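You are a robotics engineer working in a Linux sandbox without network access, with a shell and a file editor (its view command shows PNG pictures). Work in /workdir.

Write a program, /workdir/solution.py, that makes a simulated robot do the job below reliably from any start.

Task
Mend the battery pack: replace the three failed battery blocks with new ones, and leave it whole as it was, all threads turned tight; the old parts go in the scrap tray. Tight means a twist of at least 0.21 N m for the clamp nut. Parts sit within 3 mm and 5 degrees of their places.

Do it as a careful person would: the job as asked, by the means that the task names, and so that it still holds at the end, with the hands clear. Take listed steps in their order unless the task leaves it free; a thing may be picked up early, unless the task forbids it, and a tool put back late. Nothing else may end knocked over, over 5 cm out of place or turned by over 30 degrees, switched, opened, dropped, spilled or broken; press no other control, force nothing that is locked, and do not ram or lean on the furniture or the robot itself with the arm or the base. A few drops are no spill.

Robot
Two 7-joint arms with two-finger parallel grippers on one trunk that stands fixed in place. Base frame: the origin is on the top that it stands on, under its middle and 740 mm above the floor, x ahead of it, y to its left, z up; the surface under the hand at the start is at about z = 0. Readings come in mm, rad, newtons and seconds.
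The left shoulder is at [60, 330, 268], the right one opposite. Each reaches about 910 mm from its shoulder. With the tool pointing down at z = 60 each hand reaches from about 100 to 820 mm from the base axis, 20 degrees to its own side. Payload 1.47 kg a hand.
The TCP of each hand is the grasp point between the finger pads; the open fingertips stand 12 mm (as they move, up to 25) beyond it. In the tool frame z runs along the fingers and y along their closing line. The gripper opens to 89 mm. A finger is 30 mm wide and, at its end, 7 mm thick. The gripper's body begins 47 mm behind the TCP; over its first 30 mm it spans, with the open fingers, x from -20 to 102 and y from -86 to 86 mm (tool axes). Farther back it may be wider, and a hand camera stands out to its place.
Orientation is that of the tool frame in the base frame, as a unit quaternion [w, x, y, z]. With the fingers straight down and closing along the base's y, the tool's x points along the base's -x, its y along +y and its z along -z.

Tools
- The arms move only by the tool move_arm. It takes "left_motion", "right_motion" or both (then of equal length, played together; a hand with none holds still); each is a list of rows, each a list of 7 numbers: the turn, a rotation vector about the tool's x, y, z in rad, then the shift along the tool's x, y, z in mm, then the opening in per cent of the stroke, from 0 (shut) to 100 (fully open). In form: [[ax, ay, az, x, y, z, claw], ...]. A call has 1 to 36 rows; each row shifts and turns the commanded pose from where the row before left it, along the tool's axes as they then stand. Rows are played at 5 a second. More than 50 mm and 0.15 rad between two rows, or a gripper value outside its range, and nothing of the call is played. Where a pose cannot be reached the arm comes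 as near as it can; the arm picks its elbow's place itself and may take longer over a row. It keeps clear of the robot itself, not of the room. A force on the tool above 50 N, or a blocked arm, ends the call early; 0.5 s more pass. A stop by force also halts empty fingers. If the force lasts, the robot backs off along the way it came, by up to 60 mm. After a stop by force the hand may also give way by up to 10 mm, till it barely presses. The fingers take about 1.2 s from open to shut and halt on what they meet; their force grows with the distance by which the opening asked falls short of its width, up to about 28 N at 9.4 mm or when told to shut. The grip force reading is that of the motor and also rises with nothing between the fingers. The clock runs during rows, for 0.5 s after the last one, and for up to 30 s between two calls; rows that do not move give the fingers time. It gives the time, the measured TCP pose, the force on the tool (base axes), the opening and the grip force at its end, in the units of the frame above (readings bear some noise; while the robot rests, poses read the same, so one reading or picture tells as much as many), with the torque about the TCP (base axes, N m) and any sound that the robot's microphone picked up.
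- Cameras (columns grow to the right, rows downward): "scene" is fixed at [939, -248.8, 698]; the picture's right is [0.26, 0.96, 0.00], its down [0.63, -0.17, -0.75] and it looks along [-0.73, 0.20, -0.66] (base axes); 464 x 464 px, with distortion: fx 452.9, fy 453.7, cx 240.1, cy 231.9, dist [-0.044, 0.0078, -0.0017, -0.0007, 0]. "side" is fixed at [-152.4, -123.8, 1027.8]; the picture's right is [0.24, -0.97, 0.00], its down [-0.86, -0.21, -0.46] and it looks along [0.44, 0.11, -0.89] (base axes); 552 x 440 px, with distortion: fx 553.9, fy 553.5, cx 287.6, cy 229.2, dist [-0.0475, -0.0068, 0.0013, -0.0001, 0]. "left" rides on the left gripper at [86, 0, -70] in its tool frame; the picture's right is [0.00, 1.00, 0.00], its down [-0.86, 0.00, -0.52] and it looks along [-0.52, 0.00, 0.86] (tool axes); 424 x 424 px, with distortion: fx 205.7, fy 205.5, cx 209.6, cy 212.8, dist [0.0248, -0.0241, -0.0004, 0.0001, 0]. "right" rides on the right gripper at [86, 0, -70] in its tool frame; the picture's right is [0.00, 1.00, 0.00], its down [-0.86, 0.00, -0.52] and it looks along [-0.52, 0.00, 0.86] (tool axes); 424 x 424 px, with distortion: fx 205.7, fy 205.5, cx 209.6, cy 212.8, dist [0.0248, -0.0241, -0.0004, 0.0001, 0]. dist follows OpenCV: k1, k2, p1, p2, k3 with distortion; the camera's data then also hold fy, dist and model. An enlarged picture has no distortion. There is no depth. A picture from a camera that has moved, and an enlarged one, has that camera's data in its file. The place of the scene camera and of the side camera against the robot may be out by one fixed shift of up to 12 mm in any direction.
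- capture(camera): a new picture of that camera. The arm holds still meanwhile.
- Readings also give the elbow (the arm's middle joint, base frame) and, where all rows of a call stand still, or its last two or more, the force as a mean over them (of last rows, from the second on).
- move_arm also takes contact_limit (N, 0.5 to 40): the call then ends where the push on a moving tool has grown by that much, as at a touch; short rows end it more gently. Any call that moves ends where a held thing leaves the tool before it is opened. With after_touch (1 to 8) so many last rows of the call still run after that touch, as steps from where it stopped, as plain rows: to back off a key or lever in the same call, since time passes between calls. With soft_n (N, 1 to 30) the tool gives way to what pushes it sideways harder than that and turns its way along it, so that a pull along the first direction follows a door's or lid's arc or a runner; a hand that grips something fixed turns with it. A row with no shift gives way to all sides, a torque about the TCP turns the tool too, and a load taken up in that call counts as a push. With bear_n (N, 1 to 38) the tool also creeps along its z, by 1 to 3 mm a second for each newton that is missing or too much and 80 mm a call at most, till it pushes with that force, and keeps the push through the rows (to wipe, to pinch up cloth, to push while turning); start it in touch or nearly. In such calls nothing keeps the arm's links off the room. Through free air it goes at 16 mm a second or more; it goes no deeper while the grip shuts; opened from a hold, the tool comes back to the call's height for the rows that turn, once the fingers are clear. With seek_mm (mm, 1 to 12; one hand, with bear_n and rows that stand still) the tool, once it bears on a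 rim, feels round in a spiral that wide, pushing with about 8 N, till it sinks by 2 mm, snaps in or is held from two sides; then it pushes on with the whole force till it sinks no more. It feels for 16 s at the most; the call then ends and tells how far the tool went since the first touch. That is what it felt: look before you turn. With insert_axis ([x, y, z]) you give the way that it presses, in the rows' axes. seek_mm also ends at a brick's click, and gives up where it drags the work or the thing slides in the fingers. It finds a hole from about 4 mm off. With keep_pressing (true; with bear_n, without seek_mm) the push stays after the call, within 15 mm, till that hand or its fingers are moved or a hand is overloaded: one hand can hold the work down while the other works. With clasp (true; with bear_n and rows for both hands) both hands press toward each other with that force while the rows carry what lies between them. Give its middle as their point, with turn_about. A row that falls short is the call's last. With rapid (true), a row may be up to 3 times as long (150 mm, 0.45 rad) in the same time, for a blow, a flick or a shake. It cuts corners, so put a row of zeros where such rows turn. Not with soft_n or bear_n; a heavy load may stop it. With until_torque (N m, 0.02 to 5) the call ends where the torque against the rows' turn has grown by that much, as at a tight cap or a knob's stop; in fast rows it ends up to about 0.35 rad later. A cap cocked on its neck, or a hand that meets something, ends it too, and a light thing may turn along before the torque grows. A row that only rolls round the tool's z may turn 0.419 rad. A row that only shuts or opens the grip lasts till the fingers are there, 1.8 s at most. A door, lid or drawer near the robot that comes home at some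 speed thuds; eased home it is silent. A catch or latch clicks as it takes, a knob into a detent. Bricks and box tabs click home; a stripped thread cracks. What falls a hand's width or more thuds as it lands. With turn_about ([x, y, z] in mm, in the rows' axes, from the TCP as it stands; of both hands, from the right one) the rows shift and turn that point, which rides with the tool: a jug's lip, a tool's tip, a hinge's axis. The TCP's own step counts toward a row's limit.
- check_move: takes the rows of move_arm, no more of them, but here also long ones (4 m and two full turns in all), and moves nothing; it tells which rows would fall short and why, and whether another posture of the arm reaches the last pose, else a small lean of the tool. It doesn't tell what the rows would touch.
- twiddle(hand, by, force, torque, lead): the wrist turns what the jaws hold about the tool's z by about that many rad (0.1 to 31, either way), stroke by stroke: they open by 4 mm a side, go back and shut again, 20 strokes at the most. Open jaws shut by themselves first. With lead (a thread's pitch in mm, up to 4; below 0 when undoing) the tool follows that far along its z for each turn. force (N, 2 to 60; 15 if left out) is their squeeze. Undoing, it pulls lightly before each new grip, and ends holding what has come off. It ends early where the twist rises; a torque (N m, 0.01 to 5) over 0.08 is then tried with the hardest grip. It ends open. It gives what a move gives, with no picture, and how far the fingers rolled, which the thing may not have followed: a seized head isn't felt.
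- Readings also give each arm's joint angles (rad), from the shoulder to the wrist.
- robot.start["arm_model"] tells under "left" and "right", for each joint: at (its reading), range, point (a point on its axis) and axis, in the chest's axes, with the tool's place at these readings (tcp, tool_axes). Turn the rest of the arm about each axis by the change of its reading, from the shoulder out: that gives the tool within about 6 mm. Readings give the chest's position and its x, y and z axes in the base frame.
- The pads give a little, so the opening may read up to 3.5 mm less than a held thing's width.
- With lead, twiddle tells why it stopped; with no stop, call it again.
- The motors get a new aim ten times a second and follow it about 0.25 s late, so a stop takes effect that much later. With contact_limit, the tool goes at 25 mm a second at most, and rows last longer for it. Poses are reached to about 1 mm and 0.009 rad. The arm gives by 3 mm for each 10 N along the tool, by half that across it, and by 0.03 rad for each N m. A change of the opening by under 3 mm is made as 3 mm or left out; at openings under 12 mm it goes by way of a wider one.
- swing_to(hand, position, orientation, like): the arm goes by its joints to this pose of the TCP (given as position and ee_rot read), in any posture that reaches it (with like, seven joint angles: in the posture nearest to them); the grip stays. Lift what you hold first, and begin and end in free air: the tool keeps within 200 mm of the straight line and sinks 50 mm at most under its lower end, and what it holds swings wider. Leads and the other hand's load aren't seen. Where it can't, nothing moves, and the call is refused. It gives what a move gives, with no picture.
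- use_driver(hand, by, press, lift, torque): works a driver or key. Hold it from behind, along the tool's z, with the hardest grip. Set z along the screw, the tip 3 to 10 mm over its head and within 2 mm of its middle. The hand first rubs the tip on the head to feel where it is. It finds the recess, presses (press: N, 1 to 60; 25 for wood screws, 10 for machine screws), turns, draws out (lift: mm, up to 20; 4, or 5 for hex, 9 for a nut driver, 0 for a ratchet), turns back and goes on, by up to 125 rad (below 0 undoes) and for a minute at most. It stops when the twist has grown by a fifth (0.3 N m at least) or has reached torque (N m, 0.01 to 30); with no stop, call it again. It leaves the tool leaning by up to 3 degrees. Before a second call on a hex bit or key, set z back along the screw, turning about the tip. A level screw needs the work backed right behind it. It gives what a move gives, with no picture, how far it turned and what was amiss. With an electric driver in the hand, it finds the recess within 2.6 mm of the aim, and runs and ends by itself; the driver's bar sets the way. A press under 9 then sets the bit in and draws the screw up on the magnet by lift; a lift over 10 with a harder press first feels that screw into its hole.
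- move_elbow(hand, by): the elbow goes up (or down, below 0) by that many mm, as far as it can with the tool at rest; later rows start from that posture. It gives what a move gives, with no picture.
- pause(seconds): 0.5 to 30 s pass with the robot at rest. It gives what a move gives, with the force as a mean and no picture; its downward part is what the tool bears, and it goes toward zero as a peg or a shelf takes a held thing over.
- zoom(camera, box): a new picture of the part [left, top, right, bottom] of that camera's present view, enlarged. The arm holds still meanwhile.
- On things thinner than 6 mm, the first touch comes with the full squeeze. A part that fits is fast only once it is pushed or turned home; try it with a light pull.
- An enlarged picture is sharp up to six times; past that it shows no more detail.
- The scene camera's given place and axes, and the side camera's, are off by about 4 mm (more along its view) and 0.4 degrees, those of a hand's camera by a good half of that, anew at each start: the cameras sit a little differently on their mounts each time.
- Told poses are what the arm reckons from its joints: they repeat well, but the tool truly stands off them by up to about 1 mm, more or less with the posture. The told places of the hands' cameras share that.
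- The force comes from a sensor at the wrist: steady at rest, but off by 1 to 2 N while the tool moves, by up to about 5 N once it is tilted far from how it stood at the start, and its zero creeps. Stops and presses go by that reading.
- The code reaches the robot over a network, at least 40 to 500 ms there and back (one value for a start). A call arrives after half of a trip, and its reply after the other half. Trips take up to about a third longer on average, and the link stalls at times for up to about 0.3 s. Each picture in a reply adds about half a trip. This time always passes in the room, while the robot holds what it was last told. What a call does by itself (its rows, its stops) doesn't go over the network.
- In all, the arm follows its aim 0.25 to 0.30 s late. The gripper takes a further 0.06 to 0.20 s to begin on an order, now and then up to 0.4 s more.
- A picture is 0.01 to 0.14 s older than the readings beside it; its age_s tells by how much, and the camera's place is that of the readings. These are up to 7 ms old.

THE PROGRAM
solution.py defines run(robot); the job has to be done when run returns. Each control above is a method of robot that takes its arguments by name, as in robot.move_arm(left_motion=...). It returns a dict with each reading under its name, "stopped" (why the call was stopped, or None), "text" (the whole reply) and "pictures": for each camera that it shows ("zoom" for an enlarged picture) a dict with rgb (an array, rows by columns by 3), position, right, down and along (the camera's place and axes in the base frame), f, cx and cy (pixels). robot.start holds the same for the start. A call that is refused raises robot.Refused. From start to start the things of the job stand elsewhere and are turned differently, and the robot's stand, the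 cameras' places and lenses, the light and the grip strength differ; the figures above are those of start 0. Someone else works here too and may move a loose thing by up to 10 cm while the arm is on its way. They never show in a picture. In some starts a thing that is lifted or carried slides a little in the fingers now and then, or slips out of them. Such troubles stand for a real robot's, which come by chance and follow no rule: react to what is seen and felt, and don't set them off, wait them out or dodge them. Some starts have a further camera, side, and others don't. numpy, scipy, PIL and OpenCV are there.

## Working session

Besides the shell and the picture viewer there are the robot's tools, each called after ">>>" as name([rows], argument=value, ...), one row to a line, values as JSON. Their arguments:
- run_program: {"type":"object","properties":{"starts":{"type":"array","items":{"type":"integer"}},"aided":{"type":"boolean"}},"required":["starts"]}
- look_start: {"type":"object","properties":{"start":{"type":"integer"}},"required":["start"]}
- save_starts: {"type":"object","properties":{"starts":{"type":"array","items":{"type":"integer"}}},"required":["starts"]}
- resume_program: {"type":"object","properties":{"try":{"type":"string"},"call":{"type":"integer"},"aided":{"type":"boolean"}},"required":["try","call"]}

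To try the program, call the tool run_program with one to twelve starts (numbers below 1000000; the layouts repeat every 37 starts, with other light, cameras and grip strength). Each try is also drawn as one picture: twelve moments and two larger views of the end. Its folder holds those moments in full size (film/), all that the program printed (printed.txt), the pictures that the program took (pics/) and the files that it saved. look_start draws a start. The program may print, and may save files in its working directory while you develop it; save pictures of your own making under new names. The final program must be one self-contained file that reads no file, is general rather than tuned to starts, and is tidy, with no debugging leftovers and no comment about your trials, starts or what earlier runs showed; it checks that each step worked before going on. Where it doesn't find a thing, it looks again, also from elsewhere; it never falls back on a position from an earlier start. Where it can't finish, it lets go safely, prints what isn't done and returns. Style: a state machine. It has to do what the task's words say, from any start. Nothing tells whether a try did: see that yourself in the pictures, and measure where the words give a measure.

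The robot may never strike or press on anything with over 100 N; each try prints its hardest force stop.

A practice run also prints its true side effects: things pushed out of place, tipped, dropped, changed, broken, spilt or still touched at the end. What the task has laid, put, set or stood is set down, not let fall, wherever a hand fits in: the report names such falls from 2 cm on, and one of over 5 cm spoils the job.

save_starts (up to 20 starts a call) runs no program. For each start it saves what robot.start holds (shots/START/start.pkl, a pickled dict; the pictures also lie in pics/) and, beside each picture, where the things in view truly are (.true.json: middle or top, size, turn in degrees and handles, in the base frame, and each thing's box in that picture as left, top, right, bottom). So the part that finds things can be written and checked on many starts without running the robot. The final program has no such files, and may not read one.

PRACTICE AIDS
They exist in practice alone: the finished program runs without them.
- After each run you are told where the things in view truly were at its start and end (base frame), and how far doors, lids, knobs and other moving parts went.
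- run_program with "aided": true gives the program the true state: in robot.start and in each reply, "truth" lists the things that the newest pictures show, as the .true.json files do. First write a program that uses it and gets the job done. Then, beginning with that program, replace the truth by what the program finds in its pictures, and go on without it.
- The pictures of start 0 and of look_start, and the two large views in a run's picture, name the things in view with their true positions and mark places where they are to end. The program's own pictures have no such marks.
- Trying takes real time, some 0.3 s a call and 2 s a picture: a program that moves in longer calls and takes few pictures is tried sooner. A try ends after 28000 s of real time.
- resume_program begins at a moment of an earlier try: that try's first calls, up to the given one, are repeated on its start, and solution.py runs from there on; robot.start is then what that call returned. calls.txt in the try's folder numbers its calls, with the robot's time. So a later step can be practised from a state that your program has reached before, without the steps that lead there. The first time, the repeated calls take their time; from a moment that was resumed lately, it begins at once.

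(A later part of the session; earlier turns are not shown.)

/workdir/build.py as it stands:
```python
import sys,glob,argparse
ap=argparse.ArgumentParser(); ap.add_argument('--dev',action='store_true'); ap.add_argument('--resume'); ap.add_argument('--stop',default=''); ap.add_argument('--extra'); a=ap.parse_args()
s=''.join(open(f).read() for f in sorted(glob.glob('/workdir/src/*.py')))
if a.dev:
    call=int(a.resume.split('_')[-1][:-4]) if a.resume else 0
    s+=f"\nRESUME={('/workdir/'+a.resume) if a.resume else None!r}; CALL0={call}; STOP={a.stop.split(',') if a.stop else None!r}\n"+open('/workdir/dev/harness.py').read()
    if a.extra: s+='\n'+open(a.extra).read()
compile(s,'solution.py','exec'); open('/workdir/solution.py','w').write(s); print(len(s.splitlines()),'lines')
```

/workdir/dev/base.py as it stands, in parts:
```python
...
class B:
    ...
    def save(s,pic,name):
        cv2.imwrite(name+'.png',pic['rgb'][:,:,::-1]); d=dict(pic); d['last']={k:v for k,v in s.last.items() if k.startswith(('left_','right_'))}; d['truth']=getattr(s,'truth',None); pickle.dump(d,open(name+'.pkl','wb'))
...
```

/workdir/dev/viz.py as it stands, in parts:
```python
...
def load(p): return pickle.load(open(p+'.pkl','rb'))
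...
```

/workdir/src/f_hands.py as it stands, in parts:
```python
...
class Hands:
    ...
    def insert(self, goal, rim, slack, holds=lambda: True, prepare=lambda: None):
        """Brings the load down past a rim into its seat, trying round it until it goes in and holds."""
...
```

```bash
cd /workdir && cat > tmp/mm.py <<'EOF'
import sys; sys.path.insert(0,'/workdir/dev')
from PIL import Image, ImageDraw
run=sys.argv[1]; cols=int(sys.argv[2]); S=int(sys.argv[3]); names=sys.argv[4:]
W=Image.new('RGB',(cols*S,((len(names)+cols-1)//cols)*S))
for i,n in enumerate(names):
    im=Image.open(f'/workdir/runs/{run}/pics/{n}.png').convert('RGB'); im.thumbnail((S,S)); 
    if max(im.size)<S: im=im.resize((im.width*S//max(im.size),im.height*S//max(im.size)))
    ImageDraw.Draw(im).text((4,4),n,fill=(255,255,0)); W.paste(im,((i%cols)*S,(i//cols)*S))
W.save('/workdir/tmp/m.png')
EOF
python tmp/mm.py 049_start264 4 380 312_zoom 323_left 339_zoom 381_zoom 424_zoom 427_zoom 431_zoom 436_zoom 440_zoom 442_zoom 447_zoom 451_zoom; for n in 312 381 424 427; do python -c "
import json;d=json.load(open('runs/049_start264/pics/${n}_zoom.json'));print({k:(v if not isinstance(v,list) else [round(x,2) for x in v]) for k,v in d.items()})"; done; cat src/e_bench.py
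```

```text
{'position': [7.4, 162.0, 312.0], 'right': [0.58, 0.81, -0.0], 'down': [0.7, -0.5, 0.52], 'along': [0.42, -0.3, -0.86], 'f': 677.4, 'cx': 218.9, 'cy': 386.5, 'age_s': 0.089}
{'position': [148.3, 64.6, 311.8], 'right': [-0.52, -0.85, -0.0], 'down': [-0.73, 0.45, 0.52], 'along': [-0.44, 0.27, -0.86], 'f': 677.8, 'cx': 212.2, 'cy': 386.6, 'age_s': 0.099}
{'position': [148.5, 65.3, 311.9], 'right': [-0.53, -0.85, 0.0], 'down': [-0.73, 0.45, 0.52], 'along': [-0.44, 0.27, -0.86], 'f': 677.4, 'cx': 215.4, 'cy': 389.8, 'age_s': 0.07}
{'position': [149.9, 64.9, 132.0], 'right': [-0.53, -0.85, 0.0], 'down': [-0.73, 0.45, 0.52], 'along': [-0.44, 0.27, -0.86], 'f': 318.7, 'cx': 216.2, 'cy': 145.1, 'age_s': 0.072}


# ---------------------------------------------------------------- the bench

SAFE_HEIGHT = 80.0      # above whatever may stand on the table unseen


class Part:
    """A thing on the bench. Its place is 'pack', 'table', 'tray', 'hand' or, if it lies any other way, 'astray'."""

    def __init__(self, name, model, home=None):
        self.name, self.model = name, model
        self.place, self.pose = None if home is None else 'pack', None
        self.home = np.eye(4) if home is None else home     # where it belongs, in the pack's frame
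        self.lost = True        # it has to be looked for
        self.arm = None         # the arm that takes it off the pack
        self.spot = None        # room on the table that is kept for it
        self.fast = True        # turned tight, or snapped home
        self.fell = False       # it came to lie where it does by slipping out of the fingers
        self.tries = 0          # to take it from there
        self.failures = []      # grips that did not work
        self.drags = []         # ways that it has been drawn since it was last taken


def gap(points, things):
    """How far each point is from the nearest of some things, given as (model, pose); below 0 inside."""
    gaps = np.full(points.shape[:-1], 150.0)
    for model, T in things:
        local = apply(inv(T), points)
        apart = outside(abs(local - model.centre) - model.half)
        near = apart < np.minimum(gaps, 20)
        apart[near] = model.gap(local[near])
        gaps = np.minimum(gaps, apart)
    return gaps


def clearance(tool, points, things):
    """The least gap that points on the tool have on its way in to a pose."""
    return gap(np.array([apply(backed(tool, way), points) for way in (0, 5, 13, 22, 31, 60, 110)]), things).min()


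def best_opening(tool, width, things):
    """The opening that leaves the fingers most room round a part that is among the things, as (room, opening)."""
    openings = [min(round(width + extra, 1), STROKE) for extra in (3.4, 6, 11, 20)]
    return max(((min(clearance(tool, gripper_points(opening), things), 9), opening) for opening in openings),
               key=lambda choice: choice[0])


class Bench:
    """What stands on the table, for keeping clear of it and for finding room and grips."""

    CELL = 5.0

    def __init__(self, parts, arms):
        self.parts = parts
        self.fixtures = [(COLUMN, pose(*at)) for at in ((0, 0), *(arm.shoulder for arm in arms))]
        self.floor = grid((350, 0), (350, 650), self.CELL, 0)
        self.bare = np.zeros(self.floor.shape[:2])      # room to anything unknown, and half that to the top's edge
        self.top = np.array([[0, -650], [700, 650]])    # limits of the table top

    def chart(self, views, pack):
        """Maps the table top, the leaflet that leans behind the pack and whatever else lies about.

        Beyond the top's sides there may be walls.
        """
        table = cv2.blur(mosaic(views, ['table'], self.floor)[0]['table'], (3, 3)) > 0.5
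        inner = self.floor[distance_transform_edt(np.pad(table, 1))[1:-1, 1:-1] > 4, :2]
        self.top = np.array([inner.min(0) - 15, inner.max(0) + 15])
        self.fixtures += [(WALL, pose(350, side * (max(side * edge, 540) + 120 + WALL.half[1])))
                          for side, edge in zip((-1, 1), self.top[:, 1])]
        near, far = pack[:2, 3] + (50, -330), (self.top[1, 0] - 100, pack[1, 3] + 330)
        score, foot = detect(views, LEAFLET_FOOT, (near + far) / 2, (far - near) / 2, self.CELL, yaws=(-30, 30))[0]
        if score > 0.3:
            self.fixtures.append((LEAFLET, foot @ pose(pitch=22) @ pose(LEAFLET.half[0], 0, -80)))
        odd = np.max([view.sample(view.open * (1 - view.expect(self.things(), self.top).known),
                                  view.project(self.floor)[0]) for view in views], 0) > 0.5
        odd = cv2.morphologyEx(np.uint8(odd & ~table), cv2.MORPH_OPEN, np.ones((3, 3))) > 0
        on_top = ((self.floor[..., :2] > inner.min(0)) & (self.floor[..., :2] < inner.max(0))).all(-1)
        self.bare = self.CELL * np.minimum(distance_transform_edt(~odd), distance_transform_edt(on_top) / 2)

    def things(self, *skip):
        """The model and pose of all that is known, but for the parts and places to skip."""
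        return self.fixtures + [(part.model, part.pose) for part in self.parts
                                if not part.lost and part not in skip and part.place not in (*skip, 'hand')]

    def contents(self, holder):
        """A part and, if it is the pack or the tray, all that is in it."""
        return [part for part in self.parts
                if part is holder or holder.model in (PACK, TRAY) and part.place == holder.place]

    def shift(self, holder, T):
        """Takes note that a part stands at T, with all that is in it."""
        move = T @ inv(holder.pose)
        for part in self.contents(holder):
            part.pose = move @ part.pose

    def grasps(self, part, T, arms, rank):
        """Ways to take a part that lies at T, the best first, as (arm, grip, opening); rank prices an arm and grip."""
        things = self.things(part) + [(part.model, T)]

        def priced(grips):
            for (number, grip), arm in product(enumerate(grips), arms):
                tool = T @ grip.pose
                if tool[2, 2] < -0.5 and arm.takes(tool):
                    failed = sum(alike(grip.pose, other.pose, 12, 25) for other in part.failures)
                    cost = (rank(arm, grip) + grip.cost + 60 * failed + arm.strain(tool)
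                            + abs(arm.winding(tool) - arm.winding(arm.aim)) / 60)
                    yield cost, (grip.cost, number, arm.side), arm, grip, None

        queue = [(45, (), None, None, None), *priced(part.model.usual_grips)]
        heapify(queue)
        while queue:
            cost, key, arm, grip, opening = heappop(queue)
            if arm is None:
                for entry in priced(part.model.other_grips):
                    heappush(queue, (entry[0] + cost, *entry[1:]))
            elif opening is not None:
                yield arm, grip, opening
            else:
                tool = T @ grip.pose
                points = apply(tool, gripper_points(round(grip.width + 3.4, 1)))
                if points[:, 2].min() > 1.5 and gap(points, things).min() > -0.8:
                    room, opening = best_opening(tool, grip.width, things)
                    low = apply(tool, gripper_points(opening))[:, 2].min()
                    if room > -0.8 and low > 1.5:
                        heappush(queue, (cost + 60 / (room + 1.2) + 10 / low, key, arm, grip, opening))

    def free_spots(self, arm, part, rest, grip, tray=None):
        """Poses in which an arm can lay a part on the bare table or in the tray, as (cost, pose), the best first.

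        Room that is kept for other parts, or where a lost one was last seen, comes last.
        """
        things = self.things(part)
        if tray:
            floor = grid((0, 0), TRAY.half[:2], self.CELL, 0)
            layouts = [(0, raised(tray.pose, TRAY_FLOOR), floor, (TRAY.half - 4 - abs(floor))[..., :2].min(-1),
                        self.things(part, tray))]
        else:
            kept = [(other.model, other.pose if other.lost else other.spot) for other in self.parts
                    if other is not part and (other.lost or other.spot is not None)]
            layouts = [(toll, np.eye(4), self.floor, self.bare, others)
                       for toll, others in ((0, things + kept), (200, things))[:1 + bool(kept)]]
        half = abs(apply(rest, part.model.corners)).max(0)[:2]
        offsets = grid((0, 0), (half.max() + 10,) * 2, self.CELL, 0)
        hand = gripper_points(round(min((arm.width if arm.load else part.model.width) + 11, STROKE)))
        hull = np.r_[hand, apply(inv(grip), part.model.skin[:200, :3])]
        least = 160 if tray else 235 if tilt(rest) < 1 else 290     # distance from the shoulder
        for toll, frame, floor, bare, others in layouts:
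            places, spots = apply(frame, floor), {}
            apart = np.linalg.norm(places[..., :2] - arm.shoulder, axis=-1)
            room = np.float32(np.min([bare, *(gap(places + (0, 0, z), others) for z in (8, 45))], 0))
            for yaw in range(0, 360, 90 if tray else 15):
                margin = cv2.erode(room, np.uint8((abs(offsets @ pose(yaw=yaw)[:3, :3])[..., :2] <= half + 1).all(-1)))
                tools = np.tile(frame @ pose(yaw=yaw) @ rest @ grip, (*margin.shape, 1, 1))
                tools[..., :3, 3] += places - frame[:3, 3]
                span, winding = arm.span(tools), arm.winding(tools)
                cost = (toll + np.linalg.norm(places - part.pose[:3, 3], axis=-1) / 20 + arm.strain(tools)
                        + abs(winding - arm.winding(part.pose @ grip)) / 30
                        + np.maximum(-arm.sign * places[..., 1], 0) / 4
                        - (np.linalg.norm(floor, axis=-1) / 2 if tray else np.minimum(margin, 50)))
                usable = (margin > 12) & (np.minimum(span, apart) > least) & (span < 600) & (abs(winding - 180) < 140)
                for i, j in sorted(np.argwhere(usable), key=lambda at: -cost[at[0], at[1]]):
                    spots[yaw, i // 10, j // 10] = cost[i, j], *floor[i, j], yaw
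            for cost, *spot in sorted(spots.values()):
                T = frame @ pose(*spot) @ rest
                if clearance(T @ grip, hull, others) > 10 and (not tray or clearance(T @ grip, hand, things) > 1):
                    yield cost, T

    def unwinding(self, arm):
        """Joint angles that lead to the plain posture: of all joints at once or with the wrist first or last."""
        def room(way):
            points = np.array([apply(arm.posed(angles), hull) for angles in way])
            return min(gap(points, self.things()).min(), points[..., 2].min() - SAFE_HEIGHT)

        hull, share, wrist = arm.hull(), np.linspace(0, 1, 41)[:, None], np.arange(7) > 3
        return max((arm.angles + ramp(share, begin, begin + length) * (arm.PLAIN - arm.angles)
                    for begin, length in ((0, 1), (wrist / 2, 0.5), (~wrist / 2, 0.5))), key=room)

    def hover(self, arm, T):
        """The nearest pose back from T at which the hand can move sideways."""
        ways, hull = np.arange(0, 200, 6.0), arm.hull()
        points = np.array([apply(arm.back(T, way), hull) for way in ways])
        gaps = gap(points, self.things()).min(1)
        near = (gaps < min(12, gaps.max() - 1)) & (ways < ways[gaps.argmax()])
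        blocked = near | (points[..., 2].min(1) < SAFE_HEIGHT)
        return arm.back(T, ways[blocked].max(initial=-6) + 6)

    def route(self, arm, target):
        """Poses to a target in free air: up as far as needed, across, and down. None if there is no way."""
        hull, things, ends = arm.hull(), self.things(), (arm.aim, target)
        margin = min(8, *(gap(apply(T, hull), things).min() - 1 for T in ends))
        lowest = max(max(T[2, 3], SAFE_HEIGHT + T[2, 3] - apply(T, hull)[:, 2].min()) for T in ends)
        for height, turning in product(np.arange(lowest, lowest + 330, 20), ((0, 1), (0, 0.4), (0.6, 1))):
            start, end = (raised(T, height - T[2, 3]) for T in ends)
            way = arm.sweep(start, end, turning)
            points = np.array([apply(T, hull) for T in way])
            if points[..., 2].min() > SAFE_HEIGHT - 8 and gap(points, things).min() > margin:
                return arm.line(start) + way + arm.line(target, start=end)
        return None
```

View /workdir/tmp/m.png

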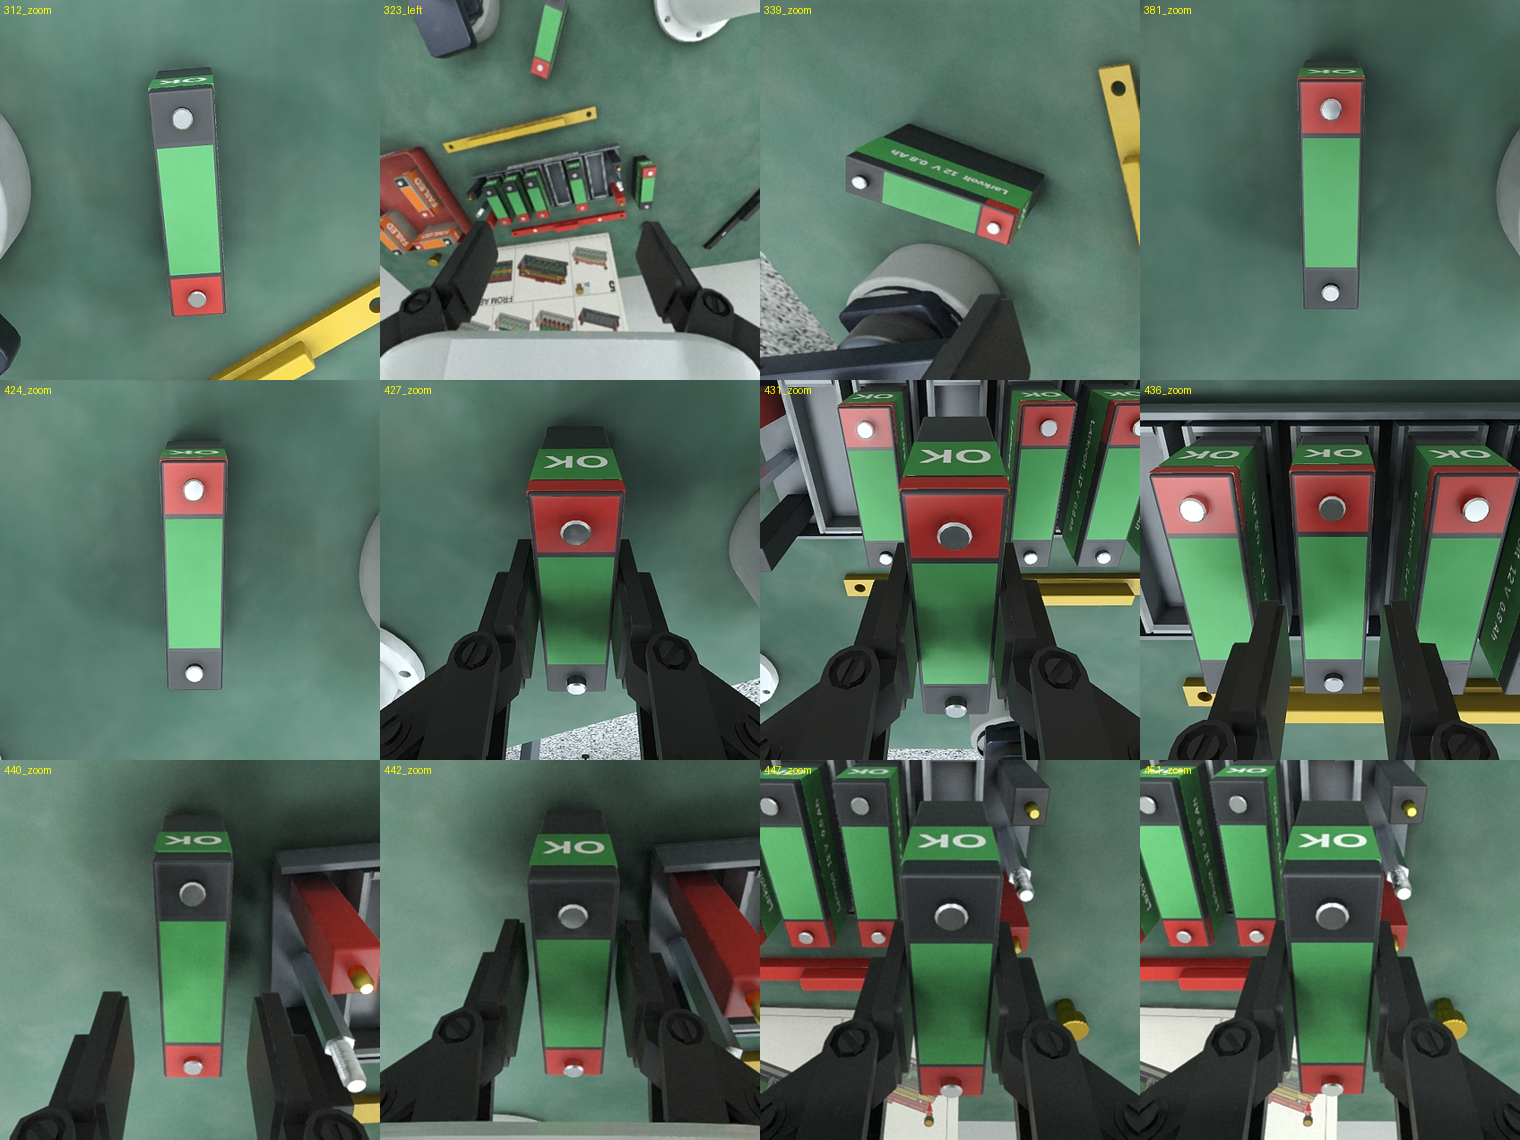

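```bash
cd /workdir && python build.py --dev && cat src/d_arm.py && cat dev/odd.sh
```

```text
2147 lines

# ---------------------------------------------------------------- moving

SLIDE, HANG = 14.0, 21.0    # how far a part may have slid down in the fingers: to be fitted, and to be held at all


class Trouble(Exception):
    """A step did not go as it should."""


class Slip(Trouble):
    """A part fell out of the fingers."""


class Blocked(Trouble):
    """An arm did not get to a pose."""


class Arm:
    """One arm with its gripper and camera. It keeps track of the commanded pose, since rows are relative to it."""

    WRIST = 145.0       # degrees that the last joint is turned either way when screwing
    PLAIN = (0, -31, -12, 119, -6, 90, 0)       # joint angles with the elbow up and the hand high, straight ahead

    def __init__(self, robot, side):
        self.robot, self.side, self.name = robot, side, f'{side} arm'
        self.sign = 1 if side == 'left' else -1
        self.readings = dict(robot.start)
        self.joints, self.first_pose = robot.start['arm_model'][side], self.pose
        self.shoulder = np.array(self.joints['point'][0][:2])
        self.lens = View(robot.start['pictures'][side])
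        self.camera_on_tool = inv(self.pose) @ self.lens.told
        self.mount = np.eye(4)          # correction of the camera's told place
        self.pack = None                # the pack's pose as this arm reckons it
        self.parked = False
        self.barred = []                # poses that it did not get to
        self.popped = False             # a bus bar was heard to come off its pins
        self.aim, self.landings = self.pose, 0
        self.opening = self.width
        self.grip = None                # the grip that it has on a part, or is about to take
        self.load, self.held = None, None   # the part in the fingers and its pose in the tool frame

    def read(self, name):
        return self.readings[f'{self.side}_{name}']

    @property
    def pose(self):
        w, x, y, z = self.read('ee_rot')
        T = np.eye(4)
        T[:3, :3] = Rotation.from_quat([x, y, z, w]).as_matrix()
        T[:3, 3] = self.read('position')
        return T

    @property
    def width(self):
        return float(self.read('width'))

    @property
    def angles(self):
        return np.degrees(self.read('joint angles'))

    @property
    def wrist(self):
        return self.angles[6]

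    @property
    def contorted(self):
        """Whether the shoulder or the wrist has turned over, which takes the joints to their stops."""
        return abs(self.angles[[2, 4]]).max() > 90 or self.angles[5] < 5

    def posed(self, angles):
        """The tool's pose at some joint angles."""
        T = np.eye(4)
        for angle, at, point, axis in zip(angles, *(self.joints[key] for key in ('at', 'point', 'axis'))):
            pivot = pose(*np.add(point, self.readings['chest position']))
            T = T @ pivot @ twist([0, 0, 0, *np.multiply(axis, angle - np.degrees(at))]) @ inv(pivot)
        return T @ self.first_pose

    def bearing(self, T):
        return np.degrees(np.arctan2(T[..., 1, 3] - self.shoulder[1], T[..., 0, 3] - self.shoulder[0]))

    def reach(self, T):
        """The level vector from the shoulder to the wrist with the tool at T."""
        return (T @ (*WRIST_POINT, 1))[..., :2] - self.shoulder

    def span(self, T):
        return np.linalg.norm(self.reach(T), axis=-1)

    def strain(self, T):
        """Prices a pose of the tool. Fingers that point away from the shoulder may make the wrist turn over.

        Close to the shoulder the elbow swings out; far across the middle the other arm is in the way.
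        """
        span, lean = self.span(T), 1 + T[..., 2, 2]
        outward = (T[..., :2, 2] * self.reach(T)).sum(-1) / (span + 1)
        excesses = 100 * (outward - 0.25), (230 - span) / 2, (-self.sign * T[..., 1, 3] - 150) / 10
        return abs(span - 415) * (0.04 + 0.5 * lean) + 15 * lean + np.maximum(excesses, 0).sum(0)

    def winding(self, T):
        """How far the wrist is turned from its lower stop with the tool at T; it cannot pass 0 or 360."""
        return (self.sign * (heading(T) - self.bearing(T)) + 5) % 360 - 5

    def upright(self, x, y, z, winding):
        """The tool pointing down at a place, with the wrist wound so far."""
        return pose(x, y, z, self.bearing(pose(x, y)) + self.sign * winding) @ DOWN

    def takes(self, T):
        """Whether a pose of the tool lies within the arm's range and the wrist's."""
        return within_lean(T) and 20 < self.winding(T) < 335 and 130 < self.span(T) < 700

    def hull(self):
        """Points on the hand and on what it holds, also where that may have slid to, in the tool frame."""
        points = gripper_points(round(max(self.width, self.opening)))
        if self.load is None:
            return points
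        load = apply(self.held, self.load.model.skin[:200, :3])
        return np.r_[points, load, load + (0, 0, SLIDE - 4)]

    # -- paths

    def back(self, T, distance):
        """The tool's pose after backing off: straight up with a load, else along its pads."""
        return backed(T, distance) if self.load is None else raised(T, distance)

    def line(self, target, step=40.0, start=None):
        """Poses in a straight line to a target that is turned but little."""
        start = self.aim if start is None else start
        whole = untwist(inv(start) @ target)
        count = int(max(np.linalg.norm(whole[:3]) / step, np.linalg.norm(whole[3:]) / 8) + 0.999)
        return [start @ twist(whole * k / count) for k in range(1, count + 1)]

    def sweep(self, start, end, turning):
        """Poses from start to end that keep off the shoulder and the wrist's stops.

        The hand turns during the stretch of the way given as turning.
        """
        share = np.linspace(0, 1, 401)[:, None]
        points = start[:3, 3] + share * (end[:3, 3] - start[:3, 3])
        offsets = points[:, :2] - self.shoulder
        radius = np.linalg.norm(offsets, axis=1, keepdims=True)
        least = np.minimum(radius[0] + share * (radius[-1] - radius[0]), 260)
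        points[:, :2] = self.shoulder + offsets * np.maximum(least / radius, 1)
        w0, w1 = self.wrist + 180 + wrap(self.winding(start) - self.wrist - 180), self.winding(end)
        lean0, lean1 = (untwist(inv(pose(yaw=heading(T)) @ DOWN) @ T)[3:] for T in (start, end))
        turn = ramp(share, *turning)
        bearing = np.degrees(np.unwrap(np.arctan2(offsets[:, 1], offsets[:, 0])))[:, None]
        path = np.c_[points, bearing + self.sign * (w0 + turn * (w1 - w0)), lean0 + turn * (lean1 - lean0)]
        steps = np.diff(path, axis=0)
        effort = np.maximum(np.linalg.norm(steps[:, :3], axis=1) / 42, np.linalg.norm(steps[:, 3:], axis=1) / 8)
        effort = np.r_[0, np.cumsum(effort + 1e-9)]
        marks = np.linspace(0, effort[-1], int(effort[-1]) + 2)[1:]
        return [pose(*p[:4]) @ DOWN @ twist([0, 0, 0, *p[4:]])
                for p in np.transpose([np.interp(marks, effort, column) for column in path.T])]

    def progress(self, poses):
        """The pose on a path that is nearest to the measured one: there a stop leaves the commanded pose."""
        nearest = []
        for a, b in zip(poses, poses[1:]):
            row, done = untwist(inv(a) @ b), untwist(inv(a) @ self.pose)
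            part = row * np.clip(row @ done / (row @ row + 1e-9), -1, 1)
            nearest.append((np.linalg.norm(done - part), a @ twist(part)))
        return min(nearest, key=lambda pair: pair[0])[1]

    def rows(self, poses):
        """Rows through the poses. The arm takes them rounded, so each makes up for what the last left out."""
        claw, at, rows = min(100.0, 100 * self.opening / STROKE), self.aim, []
        for T in poses:
            step = untwist(inv(at) @ T)
            turn, shift = np.radians(step[3:]).round(4), step[:3].round(1)
            rows.append([*turn.tolist(), *shift.tolist(), float(claw)])
            at = at @ twist([*shift, *np.degrees(turn)])
        return rows

    def reaches(self, poses):
        """Whether the arm can follow these poses from where it is."""
        if any(alike(T, barred, 40, 20) for T, barred in product(poses, self.barred)):
            return False
        stride = len(poses) // 36 + 1
        rows = self.rows(poses[(len(poses) - 1) % stride::stride])
        return 'fall short' not in self.robot.check_move(**{self.side + '_motion': rows})['text']

    # -- motions

    def play(self, poses, **options):
        """Moves through the poses. Tells whether a limit among the options ended the move early."""
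        for first in range(0, len(poses), 36):
            chunk = poses[first:first + 36]
            reply = self.robot.move_arm(**{self.side + '_motion': self.rows(chunk)}, **options)
            self.readings, self.parked = reply, False
            self.popped |= self.heard('pop')
            short = 'out of reach' in reply['text'] or reply['stopped'] and not options
            if short:
                self.aim, self.landings = self.pose, 0
            else:
                self.aim = self.progress([self.aim] + chunk) if reply['stopped'] else chunk[-1]
            if self.load is not None and (self.width < 6 or 'left the tool' in reply['text']):
                part = self.unload('astray')
                part.lost, part.fell, self.aim, self.landings = True, True, self.pose, 0
                raise Slip(f'the {part.name} slipped out of the fingers')
            if short:
                self.barred += [self.pose] if reply['stopped'] and 'leant' in reply['text'] else []
                raise Blocked(f'the {self.name} did not get there')
            if reply['stopped']:
                return True
        return False

    def fly(self, poses):
        """Moves through free air, where the measured pose tells how well the commanded one is known."""
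        if poses is None:
            raise Trouble(f'there is no way for the {self.name}')
        if poses:
            self.play(poses)
            self.landings += 1
            error = untwist(inv(self.aim) @ self.pose)
            self.aim = self.aim @ twist(error / (1 if abs(error).max() > 2.5 else min(self.landings, 6)))

    def feel(self, target, limit, step=8.0):
        """Moves in a line until the push grows by limit N; tells whether it did."""
        return self.play(self.line(target, step), contact_limit=limit)

    def bear(self, poses, force):
        """Moves through the poses while it pushes along the tool with a force."""
        self.play(poses, bear_n=force)
        self.aim, self.landings = self.pose, 0

    def lift_elbow(self):
        """Brings the elbow back up if it has drifted to the side."""
        if abs(np.sin(np.radians(self.angles[1:3])).prod()) > 0.2:
            self.readings = self.robot.move_elbow(hand=self.side, by=300)

    def swing(self, way):
        """Moves through a row of joint angles, in stretches so short that the tool cannot swing wide."""
        stretch = np.cumsum(abs(np.diff(way, axis=0)).max(1)) // 45
        for angles in way[1:][np.diff(stretch, append=-1) != 0]:
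            T = self.posed(angles)
            x, y, z, w = Rotation.from_matrix(T[:3, :3]).as_quat().tolist()
            with suppress(self.robot.Refused):
                self.readings = self.robot.swing_to(hand=self.side, position=T[:3, 3].tolist(),
                                                    orientation=[w, x, y, z], like=np.radians(angles).tolist())
        self.aim, self.landings, self.parked = self.pose, 0, False

    def hold(self, part, T):
        """Counts a part at the pose T as held. The fingers centre it and square it up."""
        off = untwist(inv(self.pose) @ T @ self.grip.pose)
        self.load, self.held = part, twist(off * (1, 0, 1, 0, 1, 0)) @ inv(self.grip.pose)
        part.place, part.fell = 'hand', False

    def unload(self, place):
        part, self.load = self.load, None
        part.place, part.pose = place, self.pose @ self.held
        return part

    def heard(self, sound):
        return any(sound in line for line in self.readings['text'].splitlines() if 'heard' in line)

    def set_fingers(self, opening):
        self.opening = opening
        self.play([self.aim])

    def room(self, way):
        """Degrees that the wrist can still turn clockwise (way 1) or back (way -1), as seen from above."""
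        return self.WRIST + self.sign * way * self.wrist

    def spin(self, start, axis, angle, lead=0.0, step=23.5, **options):
        """Turns clockwise from a pose about an upright axis, sinking by lead a turn.

        Gives the angle turned, and whether a limit ended the turn.
        """
        wrist, pivot = self.wrist, pose(*axis)
        poses = [pivot @ pose(z=-lead * a / 360, yaw=-a) @ inv(pivot) @ start
                 for a in np.linspace(0, angle, int(abs(angle) / step) + 2)]
        stopped = self.play(self.line(start, 5) + poses[1:], **options)
        rough = self.sign * (wrist - self.wrist)
        return rough + wrap(heading(start) - heading(self.pose) - rough), stopped

    # -- pictures

    def look(self, focus=None, at_load=False):
        """A picture from the hand's camera, enlarged round the points of focus if there are any."""
        height, width = self.lens.open.shape
        side = width
        if focus is not None:
            pixels = self.lens.project(focus, self.pose @ self.camera_on_tool @ self.mount)[0]
            low, high = pixels.min(0).clip(0, width), pixels.max(0).clip(0, width)
            side = int(max((high - low).max() * 1.1 + 24, width / 5.5))
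        if side < 0.85 * width:
            left, top = (int(v) for v in ((low + high - side) / 2).clip(0, (width - side, height - side)))
            picture = self.robot.zoom(camera=self.side, box=[left, top, left + side, top + side])['pictures']['zoom']
        else:
            picture = self.robot.capture(camera=self.side)['pictures'][self.side]
        cover = gripper_solids(self.width)
        if self.load is not None and not at_load:
            load = apply(self.held, self.load.model.corners * (1.03, 1.15, 1))
            cover.append(np.r_[load, load + (0, 0, SLIDE - 4)])
        return View(picture, self.mount, [apply(self.pose, solid) for solid in cover])
#!/bin/bash
# only the unusual lines of a digest
for r in "$@"; do dev/sum.sh $r | awk '/^####|TROUBLE|Error|Traceback|REFUSED|search|clear_away|press_bar|GRIP|DRAG| I .*I .*I |chk chk|<thud|<crack/' | sed 's/ \[\([0-9]*\) t[0-9]*\]/ @\1/; s/tool\[[^]]*\]//; s/z-\?[0-9.]* //g' | cut -c1-${W:-190} | uniq | head -${N:-40}; done
```

>>> run_program(starts=[264,20,27,263], aided=true)

```text
start 264: the program ran to its end; ended at 1001 s after 570 calls; force stops 0; side effects: none; picture: runs/050_start264/film.png
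truly, at the start (base frame, mm): battery block middle [438.0, 322.0, 33.0], turned -31.0 degrees; battery block middle [315.0, 103.0, 39.0], turned -90.0 degrees; battery block middle [344.0, 234.0, 33.0], turned 85.0 degrees; battery block middle [315.0, 19.0, 39.0], turned -90.0 degrees; battery block middle [315.0, -23.0, 39.0], turned -90.0 degrees; battery block middle [76.0, 107.0, 33.0], turned -121.0 degrees; clamp bar middle [315.0, 40.0, 80.0], turned -90.0 degrees; red bus bar middle [353.0, 40.0, 84.0], turned -90.0 degrees; black bus bar middle [277.0, 40.0, 84.0], turned -90.0 degrees; clamp nut middle [315.0, 180.0, 91.0], turned -90.0 degrees; clamp nut middle [315.0, -100.0, 91.0], turned -90.0 degrees; failed battery block middle [315.0, 145.0, 39.0], turned -90.0 degrees; failed battery block middle [315.0, 61.0, 39.0], turned -90.0 degrees; failed battery block middle [315.0, -65.0, 39.0], turned -90.0 degrees; scrap tray top [295.0, -290.0, 4.0], turned -90.0 degrees; leaflet middle [587.0, -61.0, 133.0], turned -92.0 degrees
truly, at the end (base frame, mm): battery block middle [315.0, -65.0, 39.0], turned -90.0 degrees; battery block middle [315.0, 103.0, 39.0], turned -90.0 degrees; battery block middle [315.0, 146.0, 39.0], turned -90.0 degrees; battery block middle [315.0, 19.0, 39.0], turned -90.0 degrees; battery block middle [315.0, -23.0, 39.0], turned -90.0 degrees; battery block middle [316.0, 62.0, 39.0], turned -90.0 degrees; clamp bar middle [315.0, 40.0, 80.0], turned -90.0 degrees; red bus bar middle [353.0, 40.0, 84.0], turned -90.0 degrees; black bus bar middle [277.0, 40.0, 84.0], turned -90.0 degrees; clamp nut middle [315.0, 180.0, 91.0], turned 166.0 degrees; clamp nut middle [315.0, -100.0, 91.0], turned 112.0 degrees;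 failed battery block middle [260.0, -220.0, 37.0], turned -90.0 degrees; failed battery block middle [350.0, -359.0, 37.0], turned 90.0 degrees; failed battery block middle [382.0, -256.0, 37.0], turned 180.0 degrees; scrap tray top [295.0, -290.0, 4.0], turned -90.0 degrees; scrap tray middle [295.0, -290.0, 20.0], turned -90.0 degrees
The pack is mended.
clock 1001 calls 570

start 20: the program ran to its end; ended at 954 s after 541 calls; force stops 0; side effects: none; picture: runs/050_start20/film.png
truly, at the start (base frame, mm): battery block middle [408.0, 316.0, 33.0], turned 81.0 degrees; battery block middle [365.0, 53.0, 39.0], turned -90.0 degrees; battery block middle [467.0, 188.0, 33.0], turned 170.0 degrees; battery block middle [365.0, -31.0, 39.0], turned -90.0 degrees; battery block middle [365.0, -73.0, 39.0], turned -90.0 degrees; battery block middle [344.0, 442.0, 33.0], turned 157.0 degrees; clamp bar middle [365.0, -10.0, 80.0], turned -90.0 degrees; red bus bar middle [403.0, -10.0, 84.0], turned -90.0 degrees; black bus bar middle [327.0, -10.0, 84.0], turned -90.0 degrees; clamp nut middle [365.0, 130.0, 91.0], turned -90.0 degrees; clamp nut middle [365.0, -150.0, 91.0], turned -90.0 degrees; failed battery block middle [365.0, 95.0, 39.0], turned -90.0 degrees; failed battery block middle [365.0, 11.0, 39.0], turned -90.0 degrees; failed battery block middle [365.0, -115.0, 39.0], turned -90.0 degrees; scrap tray top [345.0, -340.0, 4.0], turned -90.0 degrees; scrap tray middle [345.0, -340.0, 20.0], turned -90.0 degrees
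truly, at the end (base frame, mm): battery block middle [366.0, 11.0, 39.0], turned -90.0 degrees; battery block middle [365.0, 53.0, 39.0], turned -90.0 degrees; battery block middle [366.0, -115.0, 39.0], turned -90.0 degrees; battery block middle [365.0, -31.0, 39.0], turned -90.0 degrees; battery block middle [365.0, -73.0, 39.0], turned -90.0 degrees; battery block middle [365.0, 95.0, 39.0], turned -90.0 degrees; clamp bar middle [364.0, -9.0, 80.0], turned -90.0 degrees; red bus bar middle [403.0, -10.0, 84.0], turned -90.0 degrees; black bus bar middle [327.0, -10.0, 84.0], turned -90.0 degrees; clamp nut middle [365.0, 130.0, 91.0], turned 76.0 degrees; clamp nut middle [365.0, -150.0, 91.0], turned 74.0 degrees; failed battery block middle [401.0, -410.0, 37.0], turned -90.0 degrees; failed battery block middle [292.0, -270.0, 37.0], turned 90.0 degrees; failed battery block middle [438.0, -306.0, 37.0], turned 180.0 degrees; scrap tray top [345.0, -340.0, 4.0], turned -90.0 degrees; scrap tray middle [345.0, -340.0, 20.0], turned -90.0 degrees
The pack is mended.
clock 954 calls 541

start 27: the program ran to its end; ended at 1248 s after 731 calls; force stops 0; side effects: none; picture: runs/050_start27/film.png
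truly, at the start (base frame, mm): battery block middle [248.0, 184.0, 33.0], turned 146.0 degrees; battery block middle [365.0, 3.0, 39.0], turned -90.0 degrees; battery block middle [360.0, 192.0, 33.0], turned -51.0 degrees; battery block middle [365.0, -81.0, 39.0], turned -90.0 degrees; battery block middle [365.0, -123.0, 39.0], turned -90.0 degrees; battery block middle [397.0, 392.0, 33.0], turned -150.0 degrees; clamp bar middle [365.0, -60.0, 80.0], turned -90.0 degrees; red bus bar middle [403.0, -60.0, 84.0], turned -90.0 degrees; black bus bar middle [327.0, -60.0, 84.0], turned -90.0 degrees; clamp nut middle [365.0, 80.0, 91.0], turned -90.0 degrees; clamp nut middle [365.0, -200.0, 91.0], turned -90.0 degrees; failed battery block middle [365.0, 45.0, 39.0], turned -90.0 degrees; failed battery block middle [365.0, -39.0, 39.0], turned -90.0 degrees; failed battery block middle [365.0, -165.0, 39.0], turned -90.0 degrees; scrap tray top [345.0, -390.0, 4.0], turned -90.0 degrees; leaflet middle [629.0, 12.0, 133.0], turned -94.0 degrees
truly, at the end (base frame, mm): battery block middle [365.0, -165.0, 39.0], turned -90.0 degrees; battery block middle [365.0, 3.0, 39.0], turned -90.0 degrees; battery block middle [365.0, -39.0, 39.0], turned -90.0 degrees; battery block middle [365.0, -81.0, 39.0], turned -90.0 degrees; battery block middle [365.0, -123.0, 39.0], turned -90.0 degrees; battery block middle [365.0, 46.0, 39.0], turned -90.0 degrees; clamp bar middle [364.0, -59.0, 80.0], turned -90.0 degrees; red bus bar middle [403.0, -60.0, 84.0], turned -90.0 degrees; black bus bar middle [327.0, -60.0, 84.0], turned -90.0 degrees; clamp nut middle [365.0, 80.0, 91.0], turned -57.0 degrees; clamp nut middle [365.0, -200.0, 91.0], turned -120.0 degrees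; failed battery block middle [402.0, -460.0, 37.0], turned -90.0 degrees; failed battery block middle [290.0, -321.0, 37.0], turned 90.0 degrees; failed battery block middle [435.0, -357.0, 37.0], turned 180.0 degrees; scrap tray top [345.0, -390.0, 4.0], turned -90.0 degrees; scrap tray middle [345.0, -390.0, 20.0], turned -90.0 degrees
PUT_ASIDE: the black bus bar slipped out of the fingers
The pack is mended.
clock 1248 calls 731

start 263: the program ran to its end; ended at 1160 s after 621 calls; force stops 0; side effects: none; picture: runs/050_start263/film.png
truly, at the start (base frame, mm): battery block middle [375.0, 395.0, 33.0], turned 133.0 degrees; battery block middle [365.0, 3.0, 39.0], turned -90.0 degrees; battery block middle [246.0, 299.0, 33.0], turned -96.0 degrees; battery block middle [365.0, -81.0, 39.0], turned -90.0 degrees; battery block middle [365.0, -123.0, 39.0], turned -90.0 degrees; battery block middle [327.0, 202.0, 33.0], turned 150.0 degrees; clamp bar middle [365.0, -60.0, 80.0], turned -90.0 degrees; red bus bar middle [403.0, -60.0, 84.0], turned -90.0 degrees; black bus bar middle [327.0, -60.0, 84.0], turned -90.0 degrees; clamp nut middle [365.0, 80.0, 91.0], turned -90.0 degrees; clamp nut middle [365.0, -200.0, 91.0], turned -90.0 degrees; failed battery block middle [365.0, 45.0, 39.0], turned -90.0 degrees; failed battery block middle [365.0, -39.0, 39.0], turned -90.0 degrees; failed battery block middle [365.0, -165.0, 39.0], turned -90.0 degrees; scrap tray top [345.0, -390.0, 4.0], turned -90.0 degrees; leaflet middle [620.0, 18.0, 133.0], turned -85.0 degrees
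truly, at the end (base frame, mm): battery block middle [365.0, 45.0, 39.0], turned -90.0 degrees; battery block middle [365.0, 3.0, 39.0], turned -90.0 degrees; battery block middle [364.0, -165.0, 39.0], turned -90.0 degrees; battery block middle [365.0, -81.0, 39.0], turned -90.0 degrees; battery block middle [364.0, -123.0, 39.0], turned -90.0 degrees; battery block middle [365.0, -38.0, 39.0], turned -90.0 degrees; clamp bar middle [364.0, -60.0, 80.0], turned -90.0 degrees; red bus bar middle [403.0, -60.0, 84.0], turned -90.0 degrees; black bus bar middle [327.0, -60.0, 84.0], turned -90.0 degrees; clamp nut middle [365.0, 80.0, 91.0], turned -59.0 degrees; clamp nut middle [364.0, -200.0, 91.0], turned 56.0 degrees; failed battery block middle [401.0, -459.0, 37.0], turned -91.0 degrees; failed battery block middle [291.0, -320.0, 37.0], turned 90.0 degrees; failed battery block middle [435.0, -357.0, 37.0], turned 180.0 degrees; scrap tray top [345.0, -390.0, 4.0], turned -90.0 degrees; scrap tray middle [345.0, -390.0, 20.0], turned -90.0 degrees
FIT_BLOCK: the right arm did not get there
The pack is mended.
clock 1160 calls 621
```

```bash
cd /workdir; cat dev/sum.sh; for r in 050_start264 050_start263; do echo; dev/sum.sh $r | grep -n "fit_block\|TROUBLE\|recover\|calib" | cut -c1-260; done; head -30 runs/050_start263/log.txt | cut -c1-250
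```

```text
#!/bin/bash
# compact digest of a run's log
for r in "$@"; do echo "#### $r"; awk '
/^===/{printf "\n%s %s %s [%s t%s]", $2, $3=="call"?"":$3, ($4=="call"||$3=="call")?"":$4, $(NF-2), $NF; next}
/TROUBLE|Traceback|Error|REFUSED/{printf "\n   %s", substr($0,1,150); next}
/GAUGE/ && !/d\[.*mount.*xx/{for(i=1;i<=NF;i++) if($i~/^q0|^q1/) q=$i; if(match($0,/at\[.*\]/)) printf " %s %s", q, substr($0,RSTART,RLENGTH); next}
/SETTLE|TOUCH/{s=$0; gsub(/ +/," ",s); printf " %s", substr(s,1,110); next}
/_LOAD/{s=$0; gsub(/[\[\]]/," ",s); split(s,a," +"); printf " z%s", a[5]; next}
/GRIP/ && !/cost0 /{s=$0; gsub(/ +/," ",s); printf " {%s}", s; next}
/insert\/advance/{printf " I"; next}
/drag\//{printf " DRAG"; next}
/heard/{match($0,/heard: [a-z]+/); printf " <%s>", substr($0,RSTART+7,RLENGTH-7)}
/wring\/turn|turn\/spin n1 /{for(i=1;i<=NF;i++) if($i~/^T-?0/) printf " %d", 100*substr($i,2)}
/ check /{printf " chk"}
END{print ""}' runs/$r/log.txt; done

4:calibrate left arm [9 t18] q0.74 at[311.84  39.5   82.    -0.39] q0.94 at[314.75  40.15  82.    -0.06]
5:calibrate right arm [29 t66] q0.82 at[310.08  37.72  82.     0.13] q0.95 at[315.22  39.96  82.    -0.11]
21:fit_block new block [247 t467] z0.41 I
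22:fit_block new block [263 t497] z-0.12 I z-0.68 I z-0.62 I z-0.64 I z-0.61 I
23:fit_block new block [295 t567] z-0.82 I

4:calibrate left arm [9 t20] q0.84 at[370.34 -59.52  82.     0.07] q0.93 at[365.22 -59.55  82.     0.  ]
5:calibrate right arm [29 t71] q0.84 at[364.57 -61.6   82.    -0.22] q0.95 at[364.89 -59.46  82.    -0.06]
21:fit_block new block [238 t492]
22:   !!! TROUBLE fit_block the right arm did not get there
23:recover   [248 t510]
25:fit_block new block [260 t532] z0.31 I z0.19 I z0.06 I z0.4 I z0. I z0.19 I z0.39 I z0.12 I z-0.05 I z0.32 I z-0.03 I
26:fit_block new block [314 t632] z0.45 I
27:fit_block new block [329 t666] z3.1 I z2.84 I z2.5 I z3.04 I z9.24 I
=== survey pack call 0 t 0
1 2.5 l travel/fly n9  p[239.9, 200.6, 379.5] y0.3 j-135 F[-0.3 -0.1  0.3] T0.01 w88.9
3 4.6 r POSTURE move_elbow travel/route p[383.7, -258.2, 285.9] j[  24.  -29.  -10.  134.   -5.   75. -163.] e[-24.9, -377.9, 549.0]
4 6.9 r travel/fly n7  p[239.6, -199.8, 379.9] y-0.3 j-148 F[ 0.1 -0.1 -0.1] T0.01 w88.9
6 13.3 l travel/fly n26  p[431.1, 329.3, 379.8] y-160.1 j18 F[ 0.1 -0.5  0.5] T0.01 w88.9
8 19.6 r travel/fly n26  p[430.6, -329.8, 379.5] y160.1 j10 F[-0.2 -0.2 -0.4] T0.0 w88.9
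   DETECT v3 PACK [(0.93, 366, -60, 0), (0.28, 470, -288, -167), (0.27, 270, -268, -89), (0.2, 382, 188, -8), (0.17, 462, 8, 170)]
   DETECT v3 TRAY [(0.84, 344, -392, 180), (0.11, 404, -24, 115), (0.04, 636, -36, 121), (0.03, 316, 280, 44), (0.01, 416, -232, 113)]
   DETECT v3 NEW_BLOCK [(0.85, 248, 298, -4), (0.84, 330, 202, -123), (0.8, 375, 392, -135), (0.55, 320, 132, 106), (0.52, 252, 275, 31)]
   DETECT v3 LEAFLET_FOOT [(0.77, 526, 10, 4)]
   CHART top [   5. -645.  695.  540.] leaflet [array([ 583.45,   14.42, -109.76,    4.36])]
=== calibrate left arm call 9 t 20
   CPU 11.3
10 34.0 r travel/fly n6  p[330.7, -499.5, 380.2] y128.0 j14 F[-0.1 -0.1 -0.2] T0.0 w88.9
11 40.8 l travel/fly n30  p[365.7, -61.1, 290.3] y-11.8 j-139 F[ 0.3 -0.1  0.8] T0.01 w88.9
   DETECT v7 PACK [(0.95, 369, -60, 0)]
   FIT run/calibrate v7 GAUGE q0.84 d[ 1.34  0.48 -0.    0.    0.    0.07] err[ 5.34  0.48 -0.  ] dyaw0.1 tilt0 mount[-0.27  1.3  -5.34 -0.04 -0.03 -0.01] at[370.34 -59.52  82.     0.07]
   CPU 3.2
13 46.3 l travel/fly n6  p[370.0, -160.5, 190.0] y-17.4 j-134 F[-0.4 -0.4  0. ] T0.0 w88.9
15 49.0 l travel/fly n7  p[369.6, 40.6, 139.9] y-3.4 j-141 F[ 0.3 -0.3  0.5] T0.0 w88.9
17 53.1 l travel/fly n14  p[370.3, 40.4, 189.6] y87.1 j-52 F[ 0.4 -0.1 -0.1] T0.01 w88.9
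19 55.8 l travel/fly n7  p[369.8, -160.0, 139.9] y72.5 j-41 F[-0.3 -0.2  0.1] T0.0 w88.9
21 57.5 l POSTURE move_elbow travel/route p[369.9, -159.8, 140.1] j[ 35.  28.  27.  97. -14.  58. -41.] e[193.9, 208.2, 503.9]
22 61.1 l travel/fly n14  p[370.9, -159.5, 190.1] y162.5 j44 F[-0.3 -0.2  0.1] T0.0 w88.9
24 63.8 l travel/fly n7  p[370.4, 41.0, 140.1] y177.0 j40 F[ 0.3 -0.5  0.4] T0.01 w88.9
26 68.0 l travel/fly n14  p[370.3, 40.2, 189.6] y-93.0 j129 F[-0.1  0.  -0.2] T0.0 w88.9
28 70.7 l travel/fly n7  p[370.4, -160.8, 139.9] y-107.6 j136 F[ 0.4 -0.7  0.7] T0.01 w88.9
   FIT run/calibrate v8 GAUGE q0.93 d[-5.07 -0.01  0.    0.   -0.03 -0.06] err[0.22 0.45 0.  ] dyaw0.0 tilt0 mount[-1.47 -4.17 -2.54  0.16 -0.04  0.05] at[365.22 -59.55  82.     0.  ]
=== calibrate right arm call 29 t 71
30 76.6 l travel/fly n22  p[330.3, 500.8, 379.4] y-27.9 j134 F[-0.1 -0.2  0. ] T0.02 w88.9
```

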